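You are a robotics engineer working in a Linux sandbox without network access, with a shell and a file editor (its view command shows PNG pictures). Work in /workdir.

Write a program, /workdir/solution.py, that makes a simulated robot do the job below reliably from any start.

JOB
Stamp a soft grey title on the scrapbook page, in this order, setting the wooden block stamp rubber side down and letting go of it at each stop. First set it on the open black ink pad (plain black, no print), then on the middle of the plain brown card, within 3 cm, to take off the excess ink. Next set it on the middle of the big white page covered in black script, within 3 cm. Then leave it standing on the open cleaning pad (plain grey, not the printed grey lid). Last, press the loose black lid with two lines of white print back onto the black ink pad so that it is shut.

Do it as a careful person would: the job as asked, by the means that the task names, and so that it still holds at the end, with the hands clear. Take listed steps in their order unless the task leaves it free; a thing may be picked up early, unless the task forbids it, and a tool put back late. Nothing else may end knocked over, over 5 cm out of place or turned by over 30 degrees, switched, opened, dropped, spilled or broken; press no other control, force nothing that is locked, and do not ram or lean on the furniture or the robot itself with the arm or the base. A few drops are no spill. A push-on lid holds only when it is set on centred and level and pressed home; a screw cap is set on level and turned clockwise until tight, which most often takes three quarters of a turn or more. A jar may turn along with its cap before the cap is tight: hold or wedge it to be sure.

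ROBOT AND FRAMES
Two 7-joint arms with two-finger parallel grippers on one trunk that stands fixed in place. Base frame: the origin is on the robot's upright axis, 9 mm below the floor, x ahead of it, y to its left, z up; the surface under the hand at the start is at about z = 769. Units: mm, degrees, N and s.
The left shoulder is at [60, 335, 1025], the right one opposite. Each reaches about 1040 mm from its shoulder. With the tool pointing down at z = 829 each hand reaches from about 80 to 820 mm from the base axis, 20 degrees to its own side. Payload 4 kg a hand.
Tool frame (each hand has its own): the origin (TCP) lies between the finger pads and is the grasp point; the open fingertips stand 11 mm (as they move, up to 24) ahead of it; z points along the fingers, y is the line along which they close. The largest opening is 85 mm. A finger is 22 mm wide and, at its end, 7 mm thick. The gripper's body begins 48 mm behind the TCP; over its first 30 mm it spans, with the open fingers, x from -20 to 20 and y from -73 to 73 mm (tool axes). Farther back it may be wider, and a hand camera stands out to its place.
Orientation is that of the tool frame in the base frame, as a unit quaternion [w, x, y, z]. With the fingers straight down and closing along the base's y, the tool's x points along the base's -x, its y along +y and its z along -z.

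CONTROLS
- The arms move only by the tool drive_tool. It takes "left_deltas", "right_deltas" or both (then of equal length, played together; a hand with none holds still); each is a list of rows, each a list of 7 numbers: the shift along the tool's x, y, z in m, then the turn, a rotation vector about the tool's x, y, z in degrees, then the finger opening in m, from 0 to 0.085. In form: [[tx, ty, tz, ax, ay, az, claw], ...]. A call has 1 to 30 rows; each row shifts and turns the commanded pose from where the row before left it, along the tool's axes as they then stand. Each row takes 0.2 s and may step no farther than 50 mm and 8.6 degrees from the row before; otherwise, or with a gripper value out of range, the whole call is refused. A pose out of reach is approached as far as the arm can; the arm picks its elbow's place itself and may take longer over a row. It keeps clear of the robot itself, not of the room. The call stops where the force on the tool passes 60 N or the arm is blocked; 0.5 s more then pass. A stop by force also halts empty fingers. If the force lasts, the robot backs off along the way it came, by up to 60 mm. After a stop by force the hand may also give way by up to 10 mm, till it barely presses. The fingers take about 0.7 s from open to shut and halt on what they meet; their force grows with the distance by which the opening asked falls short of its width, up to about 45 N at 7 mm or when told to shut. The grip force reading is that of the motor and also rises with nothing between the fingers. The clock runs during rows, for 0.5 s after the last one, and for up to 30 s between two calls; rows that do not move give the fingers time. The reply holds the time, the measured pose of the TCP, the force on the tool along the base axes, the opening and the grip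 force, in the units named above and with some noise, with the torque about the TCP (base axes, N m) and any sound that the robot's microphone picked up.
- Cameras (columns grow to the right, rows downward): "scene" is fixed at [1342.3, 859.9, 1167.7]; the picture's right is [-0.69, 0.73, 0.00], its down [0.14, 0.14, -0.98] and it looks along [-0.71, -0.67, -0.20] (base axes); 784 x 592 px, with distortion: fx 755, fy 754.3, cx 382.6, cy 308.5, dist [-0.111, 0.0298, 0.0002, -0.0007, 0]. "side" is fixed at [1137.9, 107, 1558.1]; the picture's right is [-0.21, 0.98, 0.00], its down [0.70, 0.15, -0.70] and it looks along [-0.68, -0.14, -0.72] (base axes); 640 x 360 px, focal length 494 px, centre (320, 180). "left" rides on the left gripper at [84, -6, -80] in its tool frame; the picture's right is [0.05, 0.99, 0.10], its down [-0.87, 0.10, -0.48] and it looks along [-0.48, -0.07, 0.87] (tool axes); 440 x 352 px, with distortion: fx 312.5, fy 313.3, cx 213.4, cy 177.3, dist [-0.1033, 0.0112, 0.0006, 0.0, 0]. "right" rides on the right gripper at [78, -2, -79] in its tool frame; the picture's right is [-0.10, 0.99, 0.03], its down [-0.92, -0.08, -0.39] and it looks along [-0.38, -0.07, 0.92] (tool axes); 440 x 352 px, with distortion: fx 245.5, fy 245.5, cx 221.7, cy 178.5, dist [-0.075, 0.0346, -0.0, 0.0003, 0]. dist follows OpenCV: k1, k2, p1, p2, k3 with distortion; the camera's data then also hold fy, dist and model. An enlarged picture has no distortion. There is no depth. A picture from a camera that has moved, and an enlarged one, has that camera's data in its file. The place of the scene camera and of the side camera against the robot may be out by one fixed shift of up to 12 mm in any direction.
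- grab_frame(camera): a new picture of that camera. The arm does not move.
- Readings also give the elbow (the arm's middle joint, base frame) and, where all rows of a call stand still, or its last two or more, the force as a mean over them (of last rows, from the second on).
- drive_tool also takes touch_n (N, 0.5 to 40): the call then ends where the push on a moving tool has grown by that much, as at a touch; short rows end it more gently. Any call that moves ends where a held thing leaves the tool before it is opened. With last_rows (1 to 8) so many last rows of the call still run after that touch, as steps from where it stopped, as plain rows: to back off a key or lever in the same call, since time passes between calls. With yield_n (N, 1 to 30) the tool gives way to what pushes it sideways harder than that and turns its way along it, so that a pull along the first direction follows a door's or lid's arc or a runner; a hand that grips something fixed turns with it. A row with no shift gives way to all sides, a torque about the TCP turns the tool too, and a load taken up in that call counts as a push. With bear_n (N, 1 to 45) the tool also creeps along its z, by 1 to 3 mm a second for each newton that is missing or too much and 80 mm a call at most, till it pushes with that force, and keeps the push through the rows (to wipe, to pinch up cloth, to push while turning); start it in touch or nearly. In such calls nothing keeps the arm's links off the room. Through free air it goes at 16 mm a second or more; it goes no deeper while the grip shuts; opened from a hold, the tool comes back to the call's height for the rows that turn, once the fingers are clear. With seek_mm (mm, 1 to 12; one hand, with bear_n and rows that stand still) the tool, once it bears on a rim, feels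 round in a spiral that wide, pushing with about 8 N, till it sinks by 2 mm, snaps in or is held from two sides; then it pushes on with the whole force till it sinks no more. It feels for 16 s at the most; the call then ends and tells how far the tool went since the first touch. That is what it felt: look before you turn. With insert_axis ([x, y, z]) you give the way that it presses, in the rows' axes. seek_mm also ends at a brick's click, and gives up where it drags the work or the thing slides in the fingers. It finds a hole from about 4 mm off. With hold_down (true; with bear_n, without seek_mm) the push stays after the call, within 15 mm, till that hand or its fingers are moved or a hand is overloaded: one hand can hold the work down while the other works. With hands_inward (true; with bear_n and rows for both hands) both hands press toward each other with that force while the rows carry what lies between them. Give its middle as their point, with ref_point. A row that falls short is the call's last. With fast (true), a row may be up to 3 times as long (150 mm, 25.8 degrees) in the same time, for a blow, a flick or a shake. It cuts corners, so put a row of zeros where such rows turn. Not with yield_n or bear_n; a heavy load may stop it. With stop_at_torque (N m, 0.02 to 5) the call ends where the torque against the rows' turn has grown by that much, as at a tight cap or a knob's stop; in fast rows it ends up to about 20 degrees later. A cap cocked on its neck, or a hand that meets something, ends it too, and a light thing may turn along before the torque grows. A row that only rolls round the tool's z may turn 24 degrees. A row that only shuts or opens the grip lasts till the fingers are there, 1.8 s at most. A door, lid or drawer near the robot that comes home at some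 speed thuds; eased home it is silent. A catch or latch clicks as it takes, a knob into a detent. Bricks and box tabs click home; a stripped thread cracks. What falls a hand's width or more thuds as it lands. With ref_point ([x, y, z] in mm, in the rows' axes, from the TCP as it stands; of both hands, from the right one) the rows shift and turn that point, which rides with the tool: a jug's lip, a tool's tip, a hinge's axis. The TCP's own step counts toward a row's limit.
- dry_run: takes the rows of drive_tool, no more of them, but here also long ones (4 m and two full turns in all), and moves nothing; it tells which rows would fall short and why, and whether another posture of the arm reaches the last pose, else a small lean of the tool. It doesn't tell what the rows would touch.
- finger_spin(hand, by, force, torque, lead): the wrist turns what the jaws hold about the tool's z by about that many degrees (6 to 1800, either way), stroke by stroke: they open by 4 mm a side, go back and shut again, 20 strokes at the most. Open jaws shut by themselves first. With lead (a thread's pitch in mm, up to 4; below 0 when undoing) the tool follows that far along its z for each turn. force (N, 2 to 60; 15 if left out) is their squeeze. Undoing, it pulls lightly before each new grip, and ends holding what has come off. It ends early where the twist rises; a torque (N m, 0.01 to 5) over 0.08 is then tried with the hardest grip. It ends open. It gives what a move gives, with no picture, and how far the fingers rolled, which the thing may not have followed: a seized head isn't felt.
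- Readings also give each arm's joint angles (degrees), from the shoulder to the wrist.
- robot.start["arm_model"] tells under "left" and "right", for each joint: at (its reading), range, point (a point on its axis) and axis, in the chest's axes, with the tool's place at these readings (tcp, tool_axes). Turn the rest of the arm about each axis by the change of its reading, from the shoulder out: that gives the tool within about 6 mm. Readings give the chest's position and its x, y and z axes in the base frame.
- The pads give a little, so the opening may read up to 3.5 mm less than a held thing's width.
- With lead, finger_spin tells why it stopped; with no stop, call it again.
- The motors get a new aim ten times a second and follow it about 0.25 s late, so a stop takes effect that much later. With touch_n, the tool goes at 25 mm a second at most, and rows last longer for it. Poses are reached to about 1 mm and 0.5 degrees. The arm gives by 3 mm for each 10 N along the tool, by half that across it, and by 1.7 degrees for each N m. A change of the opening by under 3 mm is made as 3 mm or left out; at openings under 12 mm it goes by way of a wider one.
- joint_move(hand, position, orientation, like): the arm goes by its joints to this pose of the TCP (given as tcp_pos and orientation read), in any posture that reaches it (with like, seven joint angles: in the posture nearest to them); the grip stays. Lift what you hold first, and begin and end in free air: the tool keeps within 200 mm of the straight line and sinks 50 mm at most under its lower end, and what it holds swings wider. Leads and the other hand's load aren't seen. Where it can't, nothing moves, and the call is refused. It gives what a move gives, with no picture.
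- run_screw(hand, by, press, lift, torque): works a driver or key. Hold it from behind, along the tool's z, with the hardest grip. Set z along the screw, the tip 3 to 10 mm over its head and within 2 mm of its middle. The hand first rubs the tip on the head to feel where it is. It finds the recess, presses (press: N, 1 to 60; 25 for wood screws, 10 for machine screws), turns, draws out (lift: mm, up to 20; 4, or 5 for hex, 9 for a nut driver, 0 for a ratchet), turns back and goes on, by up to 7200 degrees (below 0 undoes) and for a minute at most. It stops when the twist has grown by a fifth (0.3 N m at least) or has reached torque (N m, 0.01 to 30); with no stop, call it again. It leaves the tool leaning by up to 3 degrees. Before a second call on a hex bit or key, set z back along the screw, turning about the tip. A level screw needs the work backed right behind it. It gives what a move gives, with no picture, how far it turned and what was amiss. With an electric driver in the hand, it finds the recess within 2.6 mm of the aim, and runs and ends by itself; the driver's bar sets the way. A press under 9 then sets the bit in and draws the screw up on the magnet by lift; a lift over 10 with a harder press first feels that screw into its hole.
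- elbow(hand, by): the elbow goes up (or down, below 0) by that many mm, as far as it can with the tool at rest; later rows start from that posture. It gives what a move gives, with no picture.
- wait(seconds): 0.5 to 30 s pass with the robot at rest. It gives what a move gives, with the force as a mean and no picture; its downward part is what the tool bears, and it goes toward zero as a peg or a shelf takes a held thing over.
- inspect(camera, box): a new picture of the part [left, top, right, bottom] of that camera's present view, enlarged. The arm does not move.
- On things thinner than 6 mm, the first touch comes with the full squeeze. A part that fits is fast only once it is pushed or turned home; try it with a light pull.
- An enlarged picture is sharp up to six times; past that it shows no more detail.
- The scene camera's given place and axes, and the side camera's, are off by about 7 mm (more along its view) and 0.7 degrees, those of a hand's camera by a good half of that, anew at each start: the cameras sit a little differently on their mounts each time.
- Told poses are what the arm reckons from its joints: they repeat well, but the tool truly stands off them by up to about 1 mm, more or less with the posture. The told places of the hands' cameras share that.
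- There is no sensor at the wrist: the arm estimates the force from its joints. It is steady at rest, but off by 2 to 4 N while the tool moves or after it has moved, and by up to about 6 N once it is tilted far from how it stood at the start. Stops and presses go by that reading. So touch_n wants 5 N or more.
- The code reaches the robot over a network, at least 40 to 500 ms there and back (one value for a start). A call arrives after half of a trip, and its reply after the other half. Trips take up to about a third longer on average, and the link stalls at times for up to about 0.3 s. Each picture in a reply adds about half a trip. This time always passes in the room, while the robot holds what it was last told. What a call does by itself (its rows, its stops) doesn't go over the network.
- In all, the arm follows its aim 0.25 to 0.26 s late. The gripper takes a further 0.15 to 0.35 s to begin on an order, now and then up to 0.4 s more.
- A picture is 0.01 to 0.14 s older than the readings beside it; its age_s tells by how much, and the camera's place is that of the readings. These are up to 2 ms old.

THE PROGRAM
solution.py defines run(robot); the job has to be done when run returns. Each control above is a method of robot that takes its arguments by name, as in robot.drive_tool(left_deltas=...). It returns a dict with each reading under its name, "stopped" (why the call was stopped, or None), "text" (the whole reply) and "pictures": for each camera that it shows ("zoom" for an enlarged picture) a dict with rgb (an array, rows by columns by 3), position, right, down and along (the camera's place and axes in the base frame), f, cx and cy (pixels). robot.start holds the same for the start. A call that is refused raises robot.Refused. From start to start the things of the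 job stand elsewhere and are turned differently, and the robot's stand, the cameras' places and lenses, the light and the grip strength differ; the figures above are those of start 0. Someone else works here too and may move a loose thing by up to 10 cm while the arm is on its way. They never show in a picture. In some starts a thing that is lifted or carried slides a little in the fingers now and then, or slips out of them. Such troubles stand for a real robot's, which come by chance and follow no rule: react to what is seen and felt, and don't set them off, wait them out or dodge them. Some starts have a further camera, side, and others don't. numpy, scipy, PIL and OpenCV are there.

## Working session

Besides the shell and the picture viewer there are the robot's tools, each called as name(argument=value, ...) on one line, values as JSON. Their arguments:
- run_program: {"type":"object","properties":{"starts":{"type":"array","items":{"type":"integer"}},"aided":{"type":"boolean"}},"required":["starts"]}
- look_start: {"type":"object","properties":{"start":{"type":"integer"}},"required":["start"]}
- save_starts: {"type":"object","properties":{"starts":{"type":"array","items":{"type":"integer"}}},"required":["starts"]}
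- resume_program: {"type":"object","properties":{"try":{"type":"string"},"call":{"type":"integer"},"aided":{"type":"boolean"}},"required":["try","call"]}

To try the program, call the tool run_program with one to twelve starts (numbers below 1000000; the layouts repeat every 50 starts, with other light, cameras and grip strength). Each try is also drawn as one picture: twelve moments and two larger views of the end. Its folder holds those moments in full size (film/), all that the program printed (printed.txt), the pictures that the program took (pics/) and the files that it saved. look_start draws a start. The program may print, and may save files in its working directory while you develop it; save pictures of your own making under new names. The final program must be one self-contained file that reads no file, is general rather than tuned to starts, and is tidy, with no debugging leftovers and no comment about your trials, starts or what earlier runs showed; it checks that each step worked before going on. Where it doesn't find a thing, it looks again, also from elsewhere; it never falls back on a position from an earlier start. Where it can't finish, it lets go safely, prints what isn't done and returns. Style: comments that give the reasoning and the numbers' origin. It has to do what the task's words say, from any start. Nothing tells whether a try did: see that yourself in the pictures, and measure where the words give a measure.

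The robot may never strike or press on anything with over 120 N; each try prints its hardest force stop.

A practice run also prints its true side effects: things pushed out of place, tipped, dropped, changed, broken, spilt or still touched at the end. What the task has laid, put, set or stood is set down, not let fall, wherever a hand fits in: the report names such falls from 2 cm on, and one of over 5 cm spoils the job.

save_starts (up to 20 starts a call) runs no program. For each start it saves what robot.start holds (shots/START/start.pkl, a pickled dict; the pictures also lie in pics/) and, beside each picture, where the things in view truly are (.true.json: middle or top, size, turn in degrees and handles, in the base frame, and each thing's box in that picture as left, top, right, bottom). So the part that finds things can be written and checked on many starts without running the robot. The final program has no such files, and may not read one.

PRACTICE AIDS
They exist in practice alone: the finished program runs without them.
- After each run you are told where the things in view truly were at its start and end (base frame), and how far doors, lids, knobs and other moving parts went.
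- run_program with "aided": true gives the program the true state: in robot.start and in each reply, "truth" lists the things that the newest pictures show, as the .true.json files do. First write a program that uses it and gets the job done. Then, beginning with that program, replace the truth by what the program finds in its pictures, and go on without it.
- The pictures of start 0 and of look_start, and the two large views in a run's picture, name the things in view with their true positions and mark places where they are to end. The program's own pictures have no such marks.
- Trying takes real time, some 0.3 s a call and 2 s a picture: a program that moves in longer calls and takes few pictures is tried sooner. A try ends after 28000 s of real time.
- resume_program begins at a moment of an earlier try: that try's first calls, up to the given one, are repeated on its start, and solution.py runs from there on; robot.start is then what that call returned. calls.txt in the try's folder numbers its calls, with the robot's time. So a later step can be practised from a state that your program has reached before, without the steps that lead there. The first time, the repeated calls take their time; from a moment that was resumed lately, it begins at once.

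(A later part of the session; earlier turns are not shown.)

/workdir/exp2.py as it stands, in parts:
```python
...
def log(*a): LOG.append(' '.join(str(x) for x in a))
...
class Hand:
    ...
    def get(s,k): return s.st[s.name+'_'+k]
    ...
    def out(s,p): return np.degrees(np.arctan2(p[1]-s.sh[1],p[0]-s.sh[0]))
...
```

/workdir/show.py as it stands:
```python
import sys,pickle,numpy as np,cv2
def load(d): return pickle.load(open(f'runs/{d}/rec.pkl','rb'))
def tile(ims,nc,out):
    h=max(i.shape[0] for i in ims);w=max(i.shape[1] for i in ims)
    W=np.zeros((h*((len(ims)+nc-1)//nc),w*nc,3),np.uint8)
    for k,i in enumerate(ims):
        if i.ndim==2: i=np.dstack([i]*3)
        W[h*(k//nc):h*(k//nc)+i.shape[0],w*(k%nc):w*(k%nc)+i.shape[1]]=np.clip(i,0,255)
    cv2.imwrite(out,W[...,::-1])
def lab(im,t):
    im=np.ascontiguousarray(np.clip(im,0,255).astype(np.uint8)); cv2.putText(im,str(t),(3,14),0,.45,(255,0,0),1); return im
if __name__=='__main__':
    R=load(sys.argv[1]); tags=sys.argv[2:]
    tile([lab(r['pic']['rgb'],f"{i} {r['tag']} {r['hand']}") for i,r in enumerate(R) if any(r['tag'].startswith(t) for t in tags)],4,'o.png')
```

View /workdir/o.png

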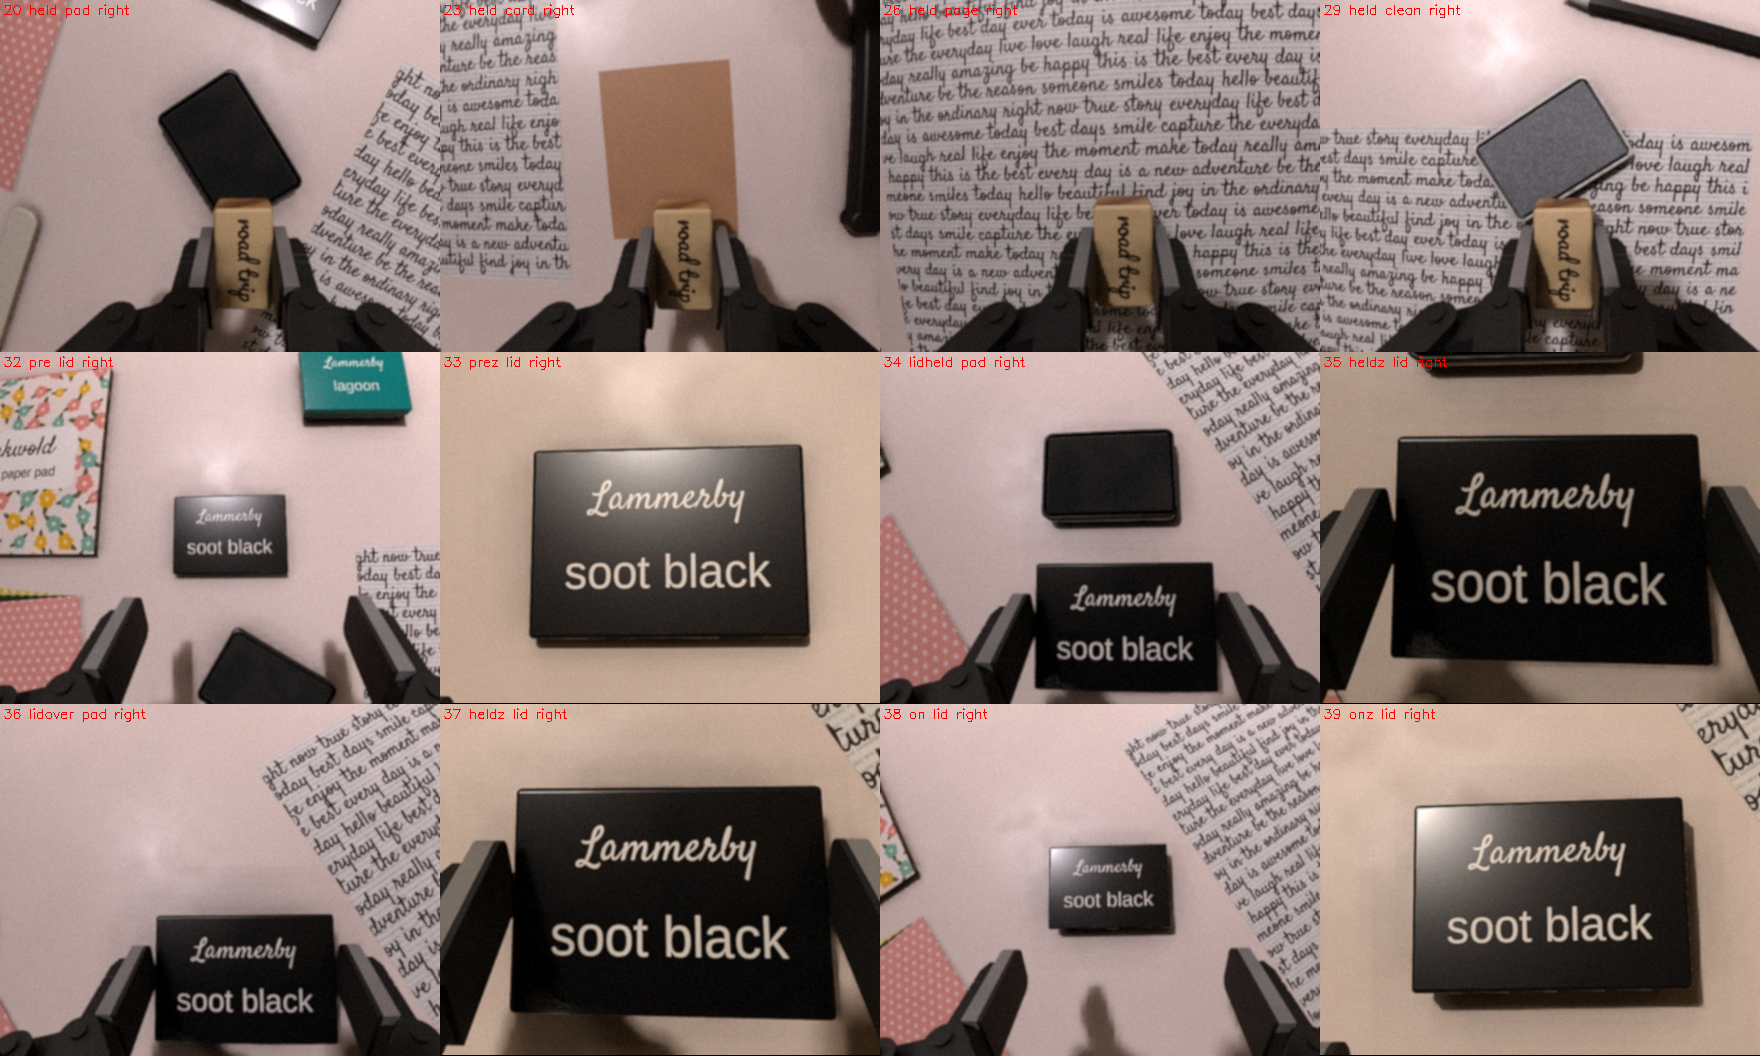

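```bash
cd /workdir && cat > vis.py <<'E'
import numpy as np, cv2
from scipy.optimize import least_squares
from scipy.spatial.transform import Rotation
UP=np.array([0,0,1.])
def wrap(a,p=360): return (a+p/2)%p-p/2
def turn(yaw): return Rotation.from_euler('Z',yaw,degrees=True).as_matrix()
def rotvec(v): return Rotation.from_rotvec(v,degrees=True).as_matrix()
def tip(w): return 10.5+np.sqrt(57.15**2-(w/2-5)**2)-43.1
def grid(centre,axes,size,res):
    nx,ny=(int(round(s/res))|1 for s in size[:2])
    u,v=np.meshgrid((np.arange(nx)-nx//2)*res,(np.arange(ny)-ny//2)*res)
    return centre+u[...,None]*axes[:,0]+v[...,None]*axes[:,1]
class View:
    def __init__(s,pic,mount,tcp,tool,w):
        s.pic=pic; s.mount=mount
        s.rgb=np.asarray(pic['rgb'],np.float32); s.grey=s.rgb.mean(2)
        s.told=np.array(pic['position'],float),np.array([pic['right'],pic['down'],pic['along']],float).T
        s.free=np.ones(s.grey.shape,np.float32)
        for sd in (-1,1):
            s.hide(tcp+np.array([[x,sd*y,z] for x in (-14,14) for y,z in ((w/2-3,tip(w)+3),(w/2+11,tip(w)+3),(w/2-3,-30),(w/2+22,-30))])@tool.T)
            s.hide(tcp+np.array([[x,sd*y,z] for x in (-20,20) for y,z in ((w/2-3,tip(w)-38),(w/2+28,tip(w)-38),(0,-50),(75,-50))])@tool.T)
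    def pose(s,mount=None):
        m=s.mount if mount is None else mount; c,A=s.told
        return c+A@m[:3],A@rotvec(m[3:])
    def rays(s,P):
        c,A=s.pose(); return (P-c)@A
    def project(s,P):
        q=s.rays(P); z=np.maximum(q[...,2],1); x,y=q[...,0]/z,q[...,1]/z
        k1,k2,p1,p2,k3=s.pic.get('dist',np.zeros(5)); r=np.minimum(x*x+y*y,2)
        g=1+r*(k1+r*(k2+r*k3))
        x,y=x*g+2*p1*x*y+p2*(r+2*x*x),y*g+p1*(r+2*y*y)+2*p2*x*y
        return np.stack([s.pic['cx']+s.pic['f']*x,s.pic['cy']+s.pic.get('fy',s.pic['f'])*y],-1)+OFF
    def hide(s,P):
        cv2.fillConvexPoly(s.free,cv2.convexHull(np.clip(s.project(P),-5000,5000).astype(np.int32)),0)
    def sample(s,img,P):
        uv=s.project(P).astype(np.float32)
        return cv2.remap(img,uv,None,cv2.INTER_LINEAR,borderMode=cv2.BORDER_REPLICATE),cv2.remap(s.free,uv,None,cv2.INTER_LINEAR)>.99
OFF=0
def peak(m):
    _,v,_,(x,y)=cv2.minMaxLoc(m)
    if not(0<x<m.shape[1]-1 and 0<y<m.shape[0]-1): return 0,np.zeros(2)
    f=lambda a,b,c:(a-c)/(2*(a-2*b+c)-1e-9)
    return v,np.array([x+f(*m[y,x-1:x+2])-m.shape[1]//2,y+f(*m[y-1:y+2,x])-m.shape[0]//2])
def calibrate(views,centre,mount,verbose=False):
    z=centre[2]; res=.8; half=22
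    for reach in (25,5,4):
        P=grid(np.r_[centre[:2],z],np.eye(3),(400,400),res)
        fl=[v.sample(v.grey,P) for v in views]; fl=[(cv2.GaussianBlur(g,(0,0),1)-cv2.GaussianBlur(g,(0,0),6),ok) for g,ok in fl]
        pairs=[]
        for v,(g,ok) in zip(views[1:],fl[1:]):
            a,b=[],[]
            for i in range(50,len(P)-50,25):
                for j in range(50,len(P)-50,25):
                    s0=np.s_[i-half:i+half+1,j-half:j+half+1]; h=half+reach; s1=np.s_[i-h:i+h+1,j-h:j+h+1]
                    if fl[0][1][s0].all() and ok[s0].all() and np.median(abs(fl[0][0][s0]))>4:
                        sc,d=peak(cv2.matchTemplate(g[s1],fl[0][0][s0],cv2.TM_CCOEFF_NORMED))
                        if sc>.7: a.append(P[i,j]); b.append(P[i,j]+np.r_[d*res,0])
            if a: pairs.append((v,views[0].rays(np.array(a)),v.rays(np.array(b))))
        def land(v,r,x):
            c,A=v.pose(x[:6]); d=r@A.T; return c[:2]+d[:,:2]*((x[6]-c[2])/d[:,2:])
        def gaps(x): return np.concatenate([(land(views[0],a,x)-land(v,b,x)).ravel() for v,a,b in pairs]+[x[:3]/8,x[3:6]/.8])
        r=least_squares(gaps,np.r_[mount,z],loss='soft_l1' if reach>10 else 'cauchy',f_scale=.5); mount[:]=r.x[:6]; z=r.x[6]
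        if verbose: print('   ',[len(a) for _,a,_ in pairs],np.round(r.x,2),'res',np.median(abs(r.fun)).round(3))
    return z
E
cat > data.py <<'E'
import pickle,numpy as np,vis
from show import tile,lab
RUNS=['009_start%d'%i for i in (1,26,17,2,19,21,13,28,33,10)]+['006_start14']
N=dict(stamp='road trip stamp',pad='black ink pad',lid='black ink pad lid',card='kraft card',page='script scrapbook page',clean='stamp cleaning pad',greylid='stamp cleaning pad lid')
def load(d,cal=True):
    R=pickle.load(open(f'runs/{d}/rec.pkl','rb'))
    M={'left':np.zeros(6),'right':np.zeros(6)};Z={}
    if cal: M,Z=pickle.load(open('cal.pkl','rb'))[d]
    T0={}
    for r in R[::-1]: T0.update(r['T'])
    for r in R:
        r['v']=vis.View(r['pic'],M[r['hand']],r['p'],r['R'],r['w']); r['z']=Z.get(r['hand']); r['T']={**T0,**r['T']}
    return R,M
E
cat > t_cal.py <<'E'
from data import *
import time,sys
np.set_printoptions(suppress=True,linewidth=200)
for off in (-.5,0):
  vis.OFF=off; out={}; print('OFF',off)
  for d in RUNS:
    R,M=load(d,False);Z={}
    for h in M:
        vs=[r['v'] for r in R if r['tag']=='calib' and r['hand']==h]
        if not vs: print(d,'none'); Z[h]=R[0]['T'][N['card']]['top_z']; continue
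        c,A=vs[0].pose(); P=c+A[:,2]*(765-c[2])/A[2,2]
        t=time.time();Z[h]=vis.calibrate(vs,P,M[h],d==RUNS[0])
        print(d,h,M[h].round(2),'dz',round(Z[h]-R[0]['T'][N['page']]['top_z'],1),round(time.time()-t,1))
    out[d]=M,Z
pickle.dump(out,open('cal.pkl','wb'))
E
python3 t_cal.py
```

```text
OFF -0.5
    [74, 145, 67, 80] [  2.08   1.71  -0.04  -0.21   0.18   0.02 765.53] res 0.108
    [72, 142, 66, 80] [  2.05   1.71  -0.06  -0.21   0.18   0.05 765.5 ] res 0.099
    [72, 142, 66, 80] [  2.05   1.71  -0.07  -0.21   0.18   0.05 765.5 ] res 0.099
009_start1 left [ 2.05  1.71 -0.07 -0.21  0.18  0.05] dz -0.5 0.7
    [89, 146, 83, 78] [ -0.71  -5.15  -0.78  -0.16  -0.4   -0.65 765.42] res 0.141
    [90, 157, 82, 77] [ -0.72  -5.19  -0.58  -0.17  -0.39  -0.67 765.35] res 0.136
    [90, 157, 82, 77] [ -0.72  -5.19  -0.58  -0.17  -0.39  -0.66 765.35] res 0.136
009_start1 right [-0.72 -5.19 -0.58 -0.17 -0.39 -0.66] dz -0.7 0.6
009_start26 left [-1.    0.19 -0.6   0.    0.1  -0.34] dz -0.0 0.6
009_start26 right [ 0.56  2.24 -4.11 -0.12 -0.29 -0.06] dz 0.8 0.7
009_start17 left [ 1.99 -0.84 -4.81  0.06 -0.33 -0.25] dz 0.3 0.4
009_start17 right [-1.06 -1.26 -4.32  0.1   0.02 -0.36] dz 0.5 0.5
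009_start2 left [0.41 3.25 1.07 0.23 0.51 0.35] dz -1.0 0.6
009_start2 right [-2.82  4.14  2.14 -0.3   0.04  0.47] dz -0.1 0.6
009_start19 left [ 3.27  1.69 -6.86 -0.27 -0.42 -0.64] dz -0.3 0.5
009_start19 right [ 0.55 -2.38 -0.71  0.34 -0.1   0.53] dz -0.3 0.5
009_start21 left [ 0.45 -0.31 -8.1  -0.19  0.24 -0.35] dz -0.2 0.5
009_start21 right [ 1.8  -2.1  -1.1   0.07  0.14 -0.31] dz -0.4 0.5
009_start13 left [ 2.65  0.49  1.83 -0.38 -0.24  0.05] dz 0.6 0.5
009_start13 right [ 0.11 -3.2  -6.01  0.13 -0.18 -0.51] dz 0.3 0.5
009_start28 left [ 2.75 -0.95  3.49 -0.59 -0.74 -0.54] dz -1.1 0.6
009_start28 right [ 3.02  1.27 -4.81  0.61  0.45 -0.09] dz -1.0 0.5
009_start33 left [ 5.55  1.47  4.59 -0.26 -0.09  0.96] dz -0.1 0.5
009_start33 right [ 4.27  2.87 -6.19 -0.15 -0.31 -0.  ] dz -0.6 0.6
009_start10 left [-0.54  3.56 -1.84 -0.32  0.01  0.01] dz -0.0 0.5
009_start10 right [ 1.16  0.96 -2.78 -0.25 -0.28 -0.61] dz -0.6 0.5
006_start14 left [-2.05 -2.99  2.77  0.07 -0.08 -0.27] dz -0.0 0.6
006_start14 right [ 3.04  3.91 -8.71 -0.6   0.32  0.25] dz 0.2 0.6
OFF 0
    [75, 146, 66, 80] [  2.02   1.72  -0.09  -0.3    0.28   0.03 765.53] res 0.097
    [73, 142, 66, 80] [  2.01   1.7   -0.07  -0.31   0.28   0.06 765.5 ] res 0.093
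    [72, 142, 66, 80] [  2.01   1.7   -0.07  -0.31   0.28   0.07 765.5 ] res 0.093
009_start1 left [ 2.01  1.7  -0.07 -0.31  0.28  0.07] dz -0.5 0.5
    [90, 148, 84, 79] [ -0.74  -5.16  -0.81  -0.26  -0.29  -0.71 765.41] res 0.142
    [90, 157, 82, 78] [ -0.76  -5.2   -0.69  -0.27  -0.29  -0.7  765.37] res 0.135
    [90, 157, 82, 78] [ -0.76  -5.2   -0.69  -0.27  -0.29  -0.7  765.37] res 0.135
009_start1 right [-0.76 -5.2  -0.69 -0.27 -0.29 -0.7 ] dz -0.6 0.5
009_start26 left [-1.04  0.17 -0.61 -0.1   0.21 -0.33] dz -0.0 0.5
009_start26 right [ 0.53  2.22 -4.14 -0.23 -0.18 -0.18] dz 0.8 0.6
009_start17 left [ 1.97 -0.85 -4.82 -0.03 -0.23 -0.24] dz 0.3 0.4
009_start17 right [-1.07 -1.26 -4.35 -0.01  0.12 -0.48] dz 0.5 0.5
009_start2 left [0.38 3.24 1.03 0.13 0.62 0.36] dz -1.0 0.5
009_start2 right [-2.85  4.13  2.17 -0.41  0.15  0.4 ] dz -0.1 0.6
009_start19 left [ 3.23  1.69 -6.89 -0.37 -0.31 -0.64] dz -0.3 0.5
009_start19 right [ 0.52 -2.38 -0.74  0.24 -0.    0.53] dz -0.3 0.5
009_start21 left [ 0.43 -0.3  -8.12 -0.29  0.33 -0.34] dz -0.2 0.5
009_start21 right [ 1.78 -2.11 -1.14 -0.03  0.24 -0.28] dz -0.4 0.6
009_start13 left [ 2.62  0.49  1.83 -0.47 -0.14  0.06] dz 0.6 0.6
009_start13 right [ 0.09 -3.21 -6.01  0.04 -0.09 -0.51] dz 0.3 0.5
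009_start28 left [ 2.73 -0.95  3.42 -0.68 -0.63 -0.53] dz -1.1 0.5
009_start28 right [ 3.    1.26 -4.78  0.52  0.54 -0.12] dz -1.0 0.6
009_start33 left [ 5.5   1.48  4.56 -0.37  0.03  0.98] dz -0.1 0.5
009_start33 right [ 4.21  2.84 -6.25 -0.27 -0.18 -0.03] dz -0.6 0.6
009_start10 left [-0.57  3.55 -1.83 -0.43  0.12  0.02] dz -0.0 0.5
009_start10 right [ 1.13  0.95 -2.77 -0.34 -0.18 -0.6 ] dz -0.6 0.5
006_start14 left [-1.86 -3.03  2.55 -0.04 -0.01 -3.16] dz -0.1 0.6
006_start14 right [ 3.02  3.9  -8.73 -0.7   0.42  0.29] dz 0.2 0.6
```

```bash
cd /workdir && cat > t_off.py <<'E'
from data import *
import cv2
np.set_printoptions(suppress=True,linewidth=200)
for off in (-.5,0):
  vis.OFF=off; D=[]
  for d in RUNS[:10]:
    R,M=load(d)
    for a,b in zip(R,R[1:]):
        if b['tag'] in('prez lid','prez stamp','onz lid'):
            t=b['T'][N[b['tag'].split()[1]]]; c=np.r_[t['centre'][:2],t['foot_top_z'][1]]
            A=a['v'].pose()[1]; yaw=np.degrees(np.arctan2(A[1,0],A[0,0]))
            g0=a['v'].sample(a['v'].grey,vis.grid(c,vis.turn(yaw),(50,50),.25))[0]; g1=b['v'].sample(b['v'].grey,vis.grid(c,vis.turn(yaw),(44,44),.25))[0]
            s,o=vis.peak(cv2.matchTemplate(g0,cv2.GaussianBlur(g1,(0,0),2),cv2.TM_CCOEFF_NORMED)); D.append(o*.25)
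  print(off,np.mean(D,0),np.std(D,0))
E
python3 t_off.py
cat > t_cal.py <<'E'
from data import *
import time,sys
np.set_printoptions(suppress=True,linewidth=200)
out={}
for d in RUNS:
    R,M=load(d,False);Z={}
    for h in M:
        vs=[r['v'] for r in R if r['tag']=='calib' and r['hand']==h]; sv=[r['v'] for r in R if r['tag']=='survey' and r['hand']==h]
        c,A=vs[0].pose(); P=c+A[:,2]*(765-c[2])/A[2,2]
        z2=vis.calibrate(vs[:2]+vs[3:]+sv,P,M[h]); m2=M[h].copy(); M[h][:]=0
        t=time.time();Z[h]=vis.calibrate(vs+sv,P,M[h])
        print(d,h,M[h].round(2),'dz',round(Z[h]-R[0]['T'][N['page']]['top_z'],1),'no lean50:',(m2-M[h]).round(2),round(z2-Z[h],1))
    out[d]=M,Z
pickle.dump(out,open('cal.pkl','wb'))
E
python3 t_cal.py
```

```text
-0.5 [0.01063885 0.02489541] [0.0414578  0.04007026]
0 [-0.18273485  0.21947248] [0.04882464 0.04526208]
009_start1 left [ 2.03  1.88 -0.38 -0.27  0.28  0.23] dz -0.5 no lean50: [-0.04  0.37 -0.96  0.07  0.02  0.03] 1.2
009_start1 right [-0.95 -4.88 -1.02 -0.19 -0.24  0.26] dz -0.5 no lean50: [-0.1   0.29 -0.81  0.04  0.01 -0.  ] 0.9
009_start26 left [-0.81  0.08 -0.17 -0.11  0.15 -0.03] dz -0.1 no lean50: [-0.04  0.07 -0.05  0.01  0.01  0.01] 0.1
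009_start26 right [ 0.49  2.07 -3.74 -0.25 -0.16  0.08] dz 0.6 no lean50: [-0.05 -0.12  0.23 -0.02  0.01  0.  ] -0.3
009_start17 left [ 1.82 -0.77 -5.8  -0.02 -0.2  -0.09] dz 0.4 no lean50: [-0.05 -0.13  0.12 -0.01  0.01  0.01] -0.3
009_start17 right [-1.16 -1.52 -4.46 -0.04  0.15 -0.55] dz 0.2 no lean50: [ 0.   -0.2   0.38 -0.03  0.    0.  ] -0.4
009_start2 left [0.57 3.07 1.75 0.1  0.58 0.23] dz -1.0 no lean50: [ 0.05  0.37 -0.81  0.06 -0.02 -0.01] 0.9
009_start2 right [-2.63  4.82  1.86 -0.27  0.09  0.13] dz 0.6 no lean50: [ 0.14  0.87 -2.29  0.16 -0.01 -0.02] 2.5
009_start19 left [ 3.07  1.88 -6.97 -0.34 -0.29  0.04] dz -0.1 no lean50: [-0.12  0.44 -0.53  0.07  0.03  0.03] 0.9
009_start19 right [ 0.19 -2.65 -1.16  0.2   0.08 -0.14] dz -0.3 no lean50: [ 0.06 -0.24  0.51 -0.03 -0.01 -0.  ] -0.6
009_start21 left [ 0.61 -0.41 -7.37 -0.31  0.29  0.01] dz -0.3 no lean50: [-0.19 -0.26  0.82 -0.05  0.04  0.01] -0.7
009_start21 right [ 1.15 -2.26 -1.35 -0.04  0.39 -0.22] dz -0.5 no lean50: [-0.15 -0.14  0.39 -0.03  0.03  0.01] -0.5
009_start13 left [ 2.69  0.46  2.2  -0.47 -0.15 -0.07] dz 0.6 no lean50: [ 0.02  0.2  -0.73  0.04 -0.01 -0.  ] 0.8
009_start13 right [-0.48 -3.1  -6.17  0.08  0.04  0.16] dz 0.1 no lean50: [-0.07  0.09 -0.25  0.01  0.02  0.  ] 0.2
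009_start28 left [ 2.68 -0.76  2.89 -0.64 -0.62 -0.19] dz -1.0 no lean50: [-0.09  0.25 -0.65  0.06  0.02  0.04] 0.9
009_start28 right [ 3.57  1.32 -4.9   0.53  0.42 -0.01] dz -1.1 no lean50: [ 0.07 -0.09  0.21 -0.01 -0.02 -0.  ] -0.2
009_start33 left [ 5.66  1.69  4.17 -0.3   0.02  0.29] dz 0.0 no lean50: [ 0.12  0.44 -1.24  0.07 -0.02  0.  ] 1.3
009_start33 right [ 3.35  3.5  -6.44 -0.07 -0.06 -0.32] dz -0.6 no lean50: [ 0.19  0.67 -2.31  0.1  -0.   -0.01] 2.5
009_start10 left [-0.46  3.55 -1.44 -0.42  0.1  -0.11] dz -0.0 no lean50: [ 0.04 -0.24  0.49 -0.05 -0.01 -0.02] -0.6
009_start10 right [ 1.34  2.35 -2.94 -0.07 -0.26  0.22] dz -0.1 no lean50: [-0.24  1.28 -3.08  0.14  0.02 -0.01] 3.6
006_start14 left [ 0.4  -1.64  2.21  0.13 -0.56  0.18] dz -0.1 no lean50: [-0.01  0.16 -0.46  0.03  0.   -0.  ] 0.5
006_start14 right [ 2.99  3.88 -8.61 -0.7   0.42  0.14] dz 0.2 no lean50: [ 0.03  0.11  0.27  0.02 -0.01 -0.02] -0.2
```

```bash
cd /workdir && sed -i 's/^OFF=0/OFF=-.5/' vis.py && python3 t_cal.py >/dev/null
cat > t_col.py <<'E'
from data import *
import cv2
np.set_printoptions(suppress=True,linewidth=200,precision=2)
def white(v):
    px=cv2.blur(v.rgb,(3,3))[v.free>0]; m=px.min(1); lo,hi=np.percentile(m,[80,95]); return np.median(px[(m>=lo)&(m<=hi)],0)
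S={};IM={}
for d in RUNS:
    R,M=load(d)
    for r in R:
        if r['tag'] not in('survey','pre stamp','pre lid','calib'): continue
        v=r['v'];W=white(v)
        for k,n in N.items():
            if n not in r['T'] or k=='page': continue
            t=r['T'][n]
            top=t['foot_top_z'][1] if 'foot_top_z' in t else t['top_z']
            c=np.r_[t['centre'][:2],top]
            im,ok=v.sample(v.rgb,vis.grid(c,vis.turn(t['yaw']),np.array(t['size'][:2])-8,1))
            if ok.all():
                m=np.log((np.median(im.reshape(-1,3),0)+8)/(W+8)); S.setdefault(k,[]).append([m[1],m[0]-m[1],m[1]-m[2],m[0]-m[2]])
                if r['tag']=='survey': IM.setdefault(k,[]).append(v.sample(v.rgb,vis.grid(c,vis.turn(t['yaw']),(120,100) if k!='stamp' else (72,60),1 if k!='stamp' else .6))[0]/W*220)
for k,s in S.items():
    print(k,len(s)); print(np.percentile(s,[0,3,50,97,100],axis=0).T)
ims=[]
for k in IM:
    idx=np.linspace(0,len(IM[k])-1,28).astype(int); ims+=[IM[k][i] for i in idx]
tile(ims,14,'o.png')
E
python3 t_col.py
```

```text
Traceback (most recent call last):
  File "/workdir/t_col.py", line 17, in <module>
    im,ok=v.sample(v.rgb,vis.grid(c,vis.turn(t['yaw']),np.array(t['size'][:2])-8,1))
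                                             ~^^^^^^^
KeyError: 'yaw'
```

View /workdir/o.png

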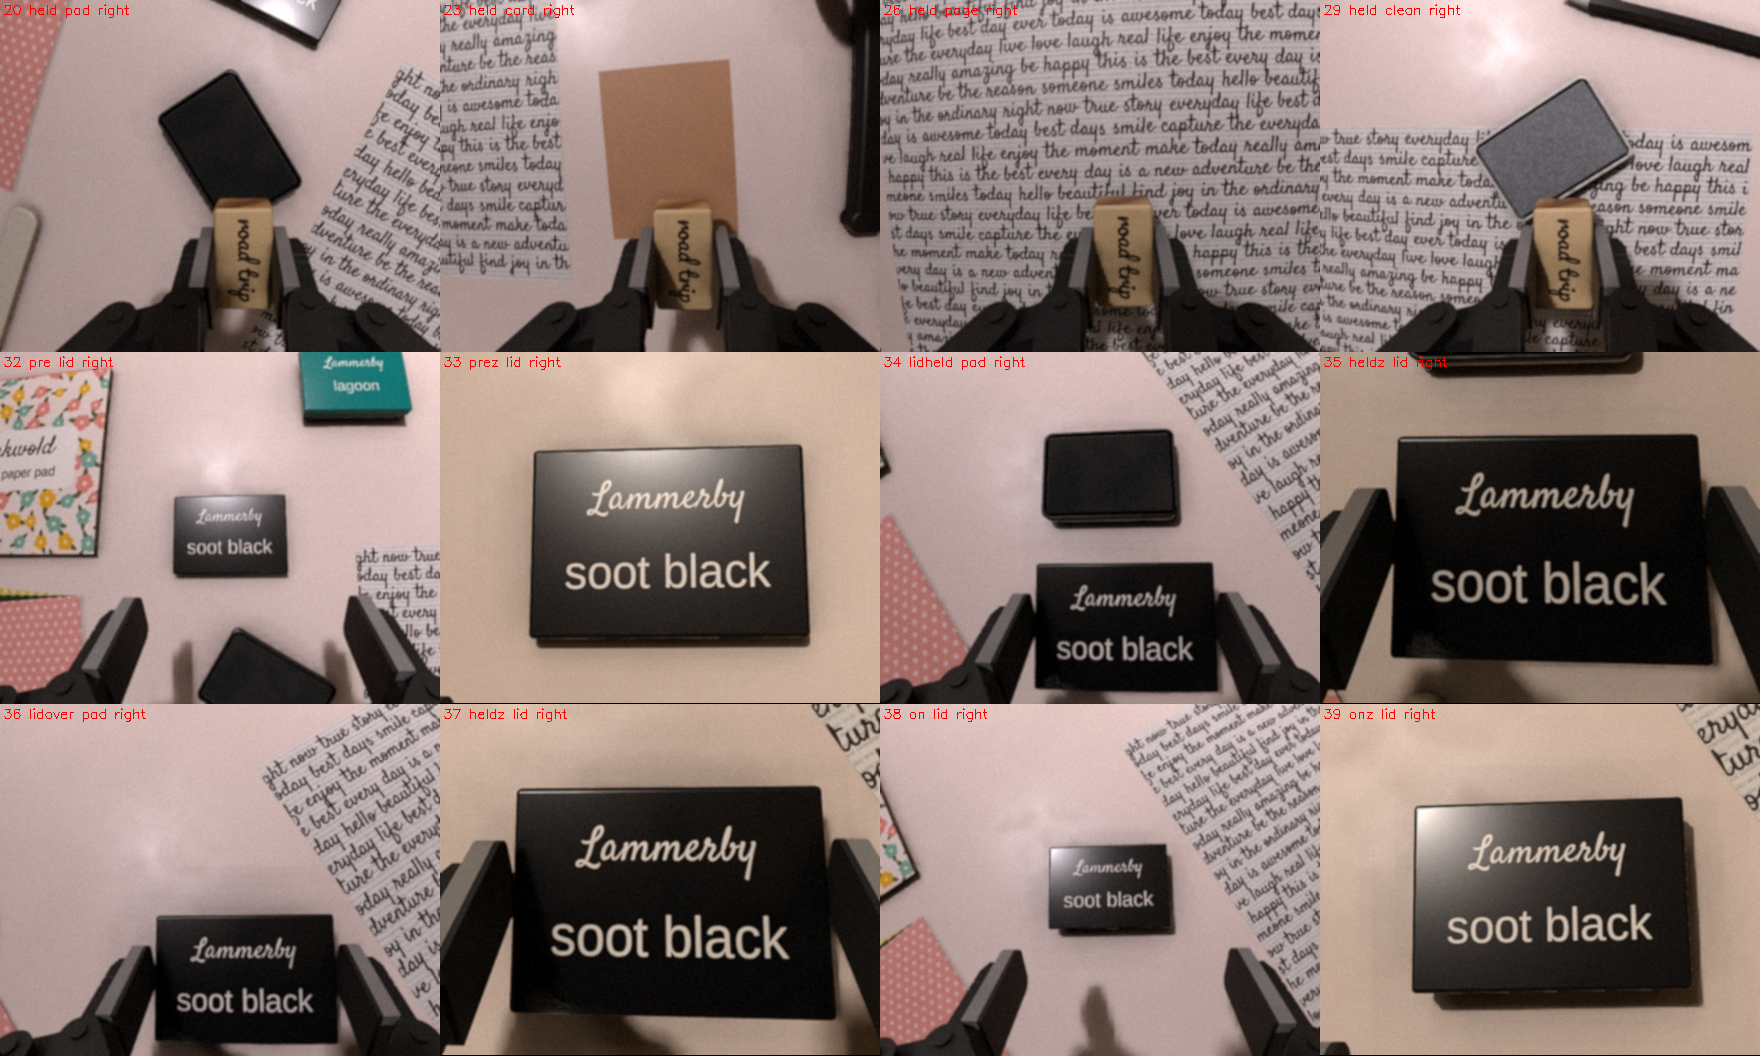

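```bash
cd /workdir && python3 -c "
from data import *
R,M=load(RUNS[0])
for n in N.values(): print(R[3]['T'].get(n))
"
```

```text
{'name': 'road trip stamp', 'centre': [585.0, 20.0, 779.0], 'size': [44.0, 24.0, 26.0], 'yaw': -163.0, 'tilt': 0, 'foot_top_z': [766.0, 792.0]}
{'name': 'black ink pad', 'centre': [729.0, -30.0, 772.0], 'size': [76.0, 52.0, 12.0], 'yaw': 59.0, 'tilt': 0, 'foot_top_z': [766.0, 778.0]}
{'name': 'black ink pad lid', 'centre': [832.0, -8.0, 770.0], 'size': [79.0, 55.0, 8.0], 'yaw': -90.0, 'tilt': 0, 'foot_top_z': [766.0, 774.0]}
{'name': 'kraft card', 'centre': [599.0, -466.0, 766.0], 'corners': [[651.0, -502.0, 766.0], [648.0, -426.0, 766.0], [547.0, -430.0, 766.0], [550.0, -506.0, 766.0]], 'top_z': 766.0, 'own_corners': [[547.0, -430.0, 766.0], [550.0, -506.0, 766.0], [651.0, -502.0, 766.0], [648.0, -426.0, 766.0]], 'lies_open': 1.0}
{'name': 'script scrapbook page', 'centre': [670.0, -248.0, 766.0], 'corners': [[822.0, -401.0, 766.0], [823.0, -96.0, 766.0], [518.0, -95.0, 766.0], [517.0, -400.0, 766.0]], 'top_z': 766.0, 'own_corners': [[518.0, -95.0, 766.0], [517.0, -400.0, 766.0], [822.0, -401.0, 766.0], [823.0, -96.0, 766.0]], 'lies_open': 1.0}
{'name': 'stamp cleaning pad', 'centre': [808.0, -281.0, 772.0], 'size': [76.0, 52.0, 12.0], 'yaw': 123.0, 'tilt': 0, 'foot_top_z': [766.0, 778.0]}
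{'name': 'stamp cleaning pad lid', 'centre': [1049.0, -197.0, 770.0], 'size': [79.0, 55.0, 8.0], 'yaw': -126.0, 'tilt': 0, 'foot_top_z': [766.0, 774.0]}
```

```bash
cd /workdir && cat >> data.py <<'E'
def tru(r,k):
    t=r['T'].get(N[k])
    if t is None: return None
    if 'corners' in t:
        c=np.array(t['corners']); e=[c[1]-c[0],c[2]-c[1]]; e.sort(key=lambda a:-np.linalg.norm(a))
        return np.r_[t['centre'][:2],t['top_z']],np.degrees(np.arctan2(e[0][1],e[0][0])),np.linalg.norm(e,axis=1)
    return np.r_[t['centre'][:2],t['foot_top_z'][1]],t['yaw'],np.array(t['size'][:2])
E
python3 - <<'E'
s=open('t_col.py').read()
a=s.index("            t=r['T'][n]"); b=s.index("            im,ok")
s=s[:a]+"            c,y,sz=tru(r,k); t=dict(yaw=y,size=sz)\n"+s[b:]
open('t_col.py','w').write(s)
E
python3 t_col.py
```

```text
lid 35
[[-2.19 -2.03 -1.45 -0.77 -0.23]
 [-0.12 -0.1  -0.02  0.06  0.07]
 [-0.08 -0.08 -0.02  0.06  0.08]
 [-0.16 -0.16 -0.04  0.12  0.14]]
stamp 96
[[-1.15 -0.43 -0.16 -0.02  0.04]
 [-0.02 -0.01  0.1   0.17  0.28]
 [ 0.1   0.15  0.25  0.36  0.44]
 [ 0.19  0.23  0.35  0.48  0.72]]
pad 42
[[-1.89 -1.81 -1.58 -1.35 -1.33]
 [-0.11 -0.1  -0.02  0.04  0.07]
 [-0.1  -0.1  -0.02  0.04  0.05]
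 [-0.19 -0.14 -0.05  0.04  0.08]]
card 35
[[-0.6  -0.6  -0.43 -0.29 -0.28]
 [ 0.08  0.11  0.2   0.26  0.26]
 [ 0.22  0.23  0.29  0.37  0.37]
 [ 0.39  0.41  0.48  0.57  0.59]]
clean 37
[[-0.75 -0.74 -0.56 -0.38 -0.34]
 [-0.17 -0.16 -0.07  0.03  0.04]
 [-0.15 -0.13 -0.06 -0.01 -0.01]
 [-0.22 -0.21 -0.15  0.    0.03]]
greylid 20
[[-0.41 -0.38 -0.28 -0.15 -0.08]
 [-0.17 -0.16 -0.07 -0.02  0.  ]
 [-0.18 -0.16 -0.09 -0.02  0.  ]
 [-0.23 -0.23 -0.17 -0.07  0.  ]]
```

View /workdir/o.png

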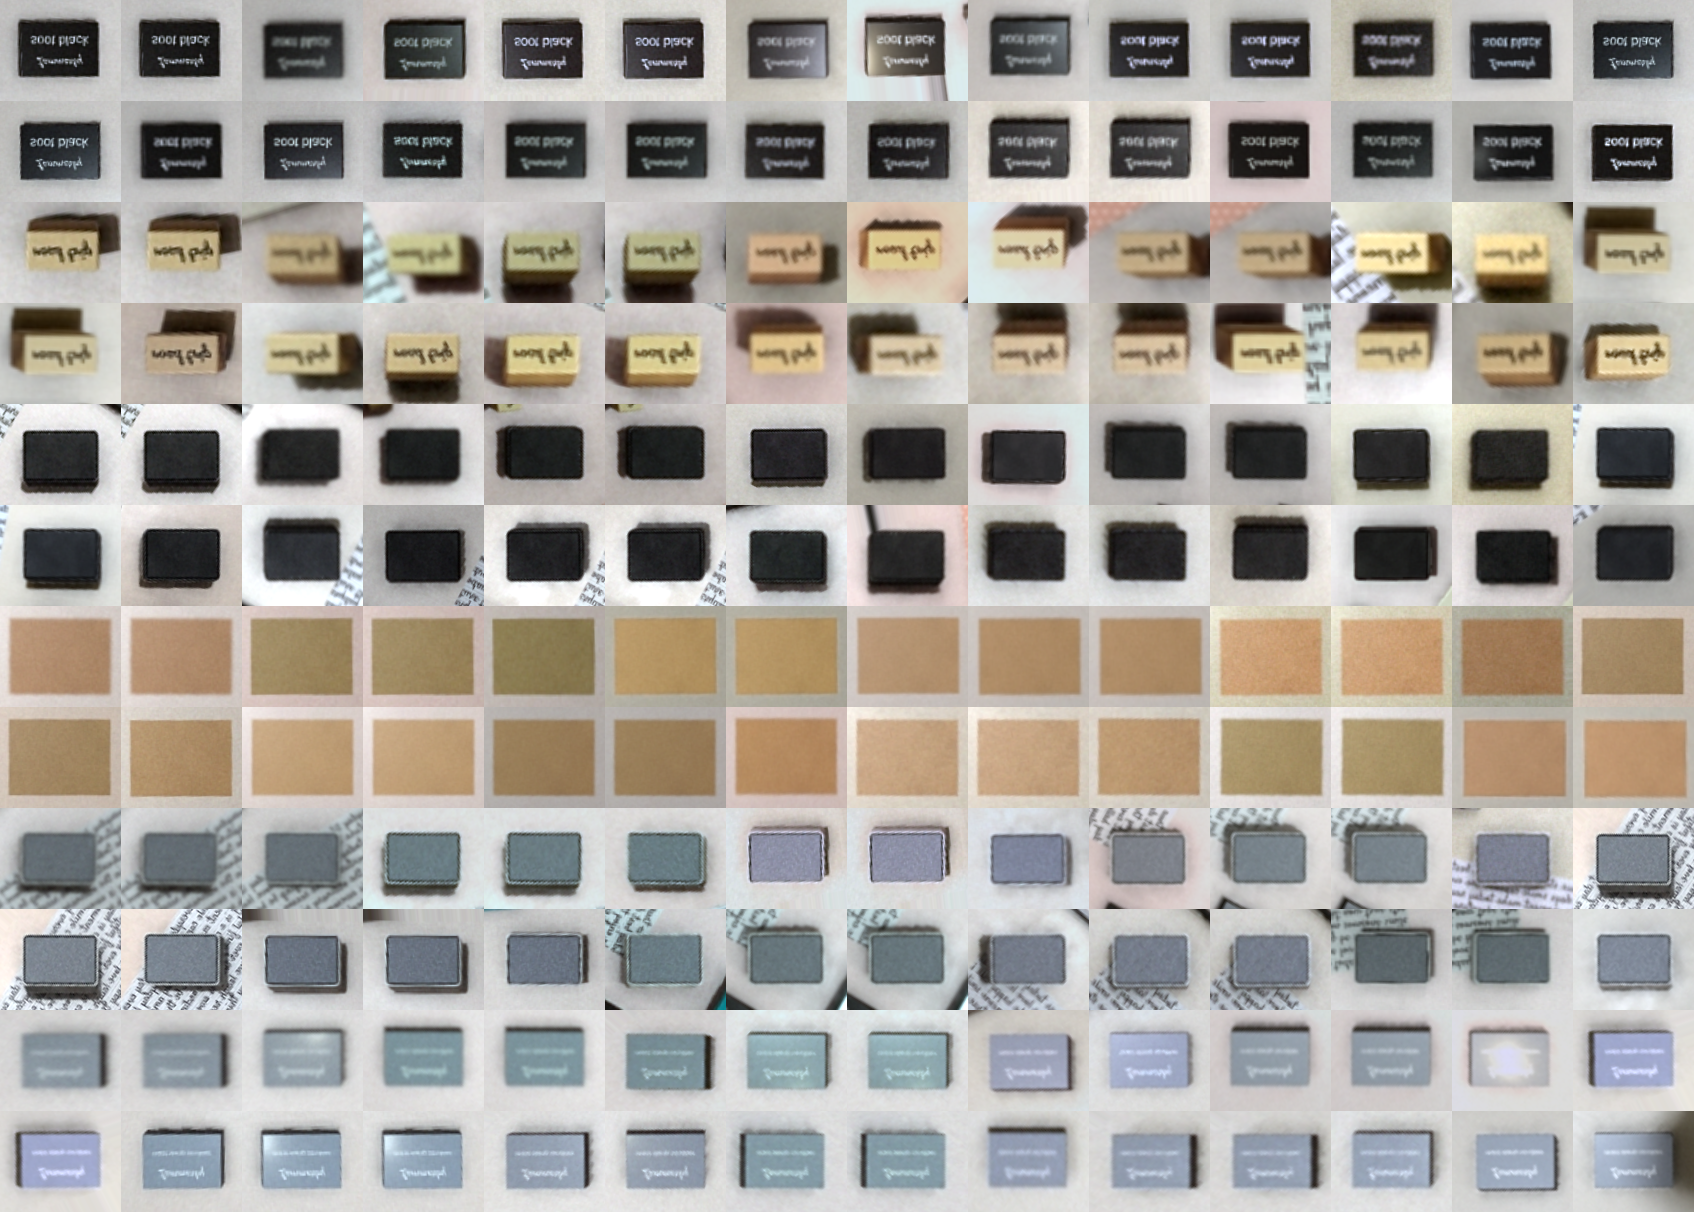

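```bash
cd /workdir && cat >> vis.py <<'E'
from collections import namedtuple
Kind=namedtuple('Kind','size colour spread lines')
KINDS=dict(stamp=Kind((44,24,26),(-.15,.38,-.15),(.3,.17,.18),1),
 pad=Kind((76,52,12),(-1.6,-.04,0),(.5,.25,.2),0),
 lid=Kind((79,55,8),(-1.45,-.04,0),(.7,.25,.2),2),
 card=Kind((102,76,0),(-.45,.48,-.1),(.35,.18,.18),0),
 clean=Kind((73,49,12),(-.6,-.12,0),(.3,.18,.18),0))
TONE=np.array([[0,1,0],[1,0,-1],[1,-2,1]],np.float32)
def logrgb(v):
    px=cv2.blur(v.rgb,(3,3))[v.free>0]; m=px.min(1); lo,hi=np.percentile(m,[80,95])
    return np.log((v.rgb+8)/(np.median(px[(m>=lo)&(m<=hi)],0)+8))
def land(v,uv,z):
    c,A=v.pose(); d=np.c_[(np.asarray(uv,float)-[v.pic['cx'],v.pic['cy']])/v.pic['f'],np.ones(len(uv))]@A.T
    return c+d*((z-c[2])/np.minimum(d[:,2:],-.5))
def spot(v,z,kinds,res=2.):
    c=v.pose()[0]; h,w=v.grey.shape
    Q=land(v,[(0,0),(w,0),(0,h),(w,h)],z); mid=np.r_[Q.mean(0)[:2],z]; span=2*min(np.linalg.norm(Q-mid,axis=1).max(),450)
    img,ok=v.sample(cv2.GaussianBlur(logrgb(v),(0,0),.4*res*v.pic['f']/(c[2]-z)),grid(mid,np.eye(3),(span,span),res))
    n=len(img); tone=img@TONE.T
    like={k:np.where(ok,np.exp(-.5*(((tone-KINDS[k].colour)/KINDS[k].spread)**4).sum(2)),.4).astype(np.float32) for k in kinds}
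    best={k:np.zeros((n,n),np.float32) for k in kinds}; found={k:[] for k in kinds}
    ok=cv2.erode(ok.astype(np.uint8),np.ones((3,3)))
    for yaw in range(0,90,5):
        M=cv2.getRotationMatrix2D((n//2,n//2),yaw,1); rot=lambda a:cv2.warpAffine(a,M,(n,n))
        im,seen=rot(img),rot(ok)>0
        E=[]
        for kx,ky in ((np.array([-.5,-.5,0,.5,.5]),np.ones(7)/7),(np.ones(7)/7,np.array([-.5,-.5,0,.5,.5]))):
            g=cv2.sepFilter2D(im,-1,kx,ky); g=np.sqrt(cv2.transform(g*g,np.ones((1,3)))); E.append(np.where(seen,g/(g+.4),np.float32(.1)))
        for k in kinds:
            L=rot(like[k]); size=KINDS[k].size; sc=(c[2]-z)/(c[2]-z-size[2])
            for q in (0,1):
                a,b=(int(round(size[i]*sc/res/2)) for i in (q,1-q))
                ex,ey=cv2.blur(E[0],(1,2*b-3)),cv2.blur(E[1],(2*a-3,1))
                S=np.roll(ex,a,1)*np.roll(ex,-a,1)*np.roll(ey,b,0)*np.roll(ey,-b,0)
                S=np.sqrt(np.sqrt(np.maximum(S,0)))*cv2.blur(L,(2*a-1,2*b-1))
                for _ in range(4):
                    _,s,_,(x,y)=cv2.minMaxLoc(S)
                    if s<.12: break
                    cv2.circle(S,(x,y),min(a,b),0,-1)
                    P=mid+turn(yaw)@[(x-n//2)*res,(y-n//2)*res,0]
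                    found[k].append((s,c+(P-c)/sc,yaw+90*q))
    out={}
    for k in kinds:
        out[k]=[]
        for f in sorted(found[k],key=lambda f:-f[0]):
            if all(np.linalg.norm(f[1]-o[1])>KINDS[k].size[1]*.7 for o in out[k]): out[k].append(f)
    return out
E
cat > t_spot.py <<'E'
from data import *
import cv2,time
np.set_printoptions(suppress=True,linewidth=200,precision=2)
IM={k:[] for k in vis.KINDS};TP={k:[] for k in vis.KINDS}
for d in RUNS:
    R,M=load(d); t=time.time()
    for r in R:
        if r['tag'] not in('survey',): continue
        v=r['v']; o=vis.spot(v,r['z'],vis.KINDS)
        for k,fs in o.items():
            c,y,sz=tru(r,k); hit=0
            for s,P,yaw in fs:
                im=v.sample(v.rgb,vis.grid(P,vis.turn(yaw),(120,100) if k!='stamp' else (72,60),1 if k!='stamp' else .6))[0][::-1]
                if np.linalg.norm(P-c)<8 and abs(vis.wrap(yaw-y,180))<10: hit=s
                else: IM[k].append((s,lab(im,'%s %.2f'%(k,s))))
            if v.sample(v.grey,vis.grid(c,vis.turn(y),sz+6,2))[1].all(): TP[k].append(hit)
print(time.time()-t)
ims=[]
for k in IM:
    print(k,np.sort(TP[k]),len(IM[k])); a=[i for _,i in sorted(IM[k],key=lambda a:-a[0])][:28]; ims+=a+[a[0]*0]*(28-len(a))
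tile(ims,14,'o.png')
E
python3 t_spot.py
```

```text
4.028947591781616
stamp [0.3  0.31 0.32 0.33 0.33 0.34 0.35 0.35 0.35 0.36 0.37 0.37 0.37 0.37 0.38 0.39 0.4  0.44 0.44 0.46 0.51] 121
pad [0.66 0.67 0.68 0.7  0.71 0.72 0.72 0.72 0.72 0.73 0.74 0.75 0.76 0.76 0.77 0.77 0.77 0.78 0.78 0.79 0.8 ] 162
lid [0.41 0.55 0.6  0.62 0.64 0.64 0.66 0.68 0.69 0.7  0.7  0.71 0.71 0.71 0.72 0.72 0.73 0.73 0.74 0.75] 223
card [0.44 0.45 0.45 0.45 0.48 0.49 0.5  0.5  0.51 0.53 0.53 0.54 0.57 0.58 0.58 0.59] 19
clean [0.42 0.43 0.47 0.47 0.49 0.5  0.5  0.5  0.51 0.51 0.51 0.53 0.53 0.55 0.55 0.58 0.59 0.59 0.6  0.63] 397
```

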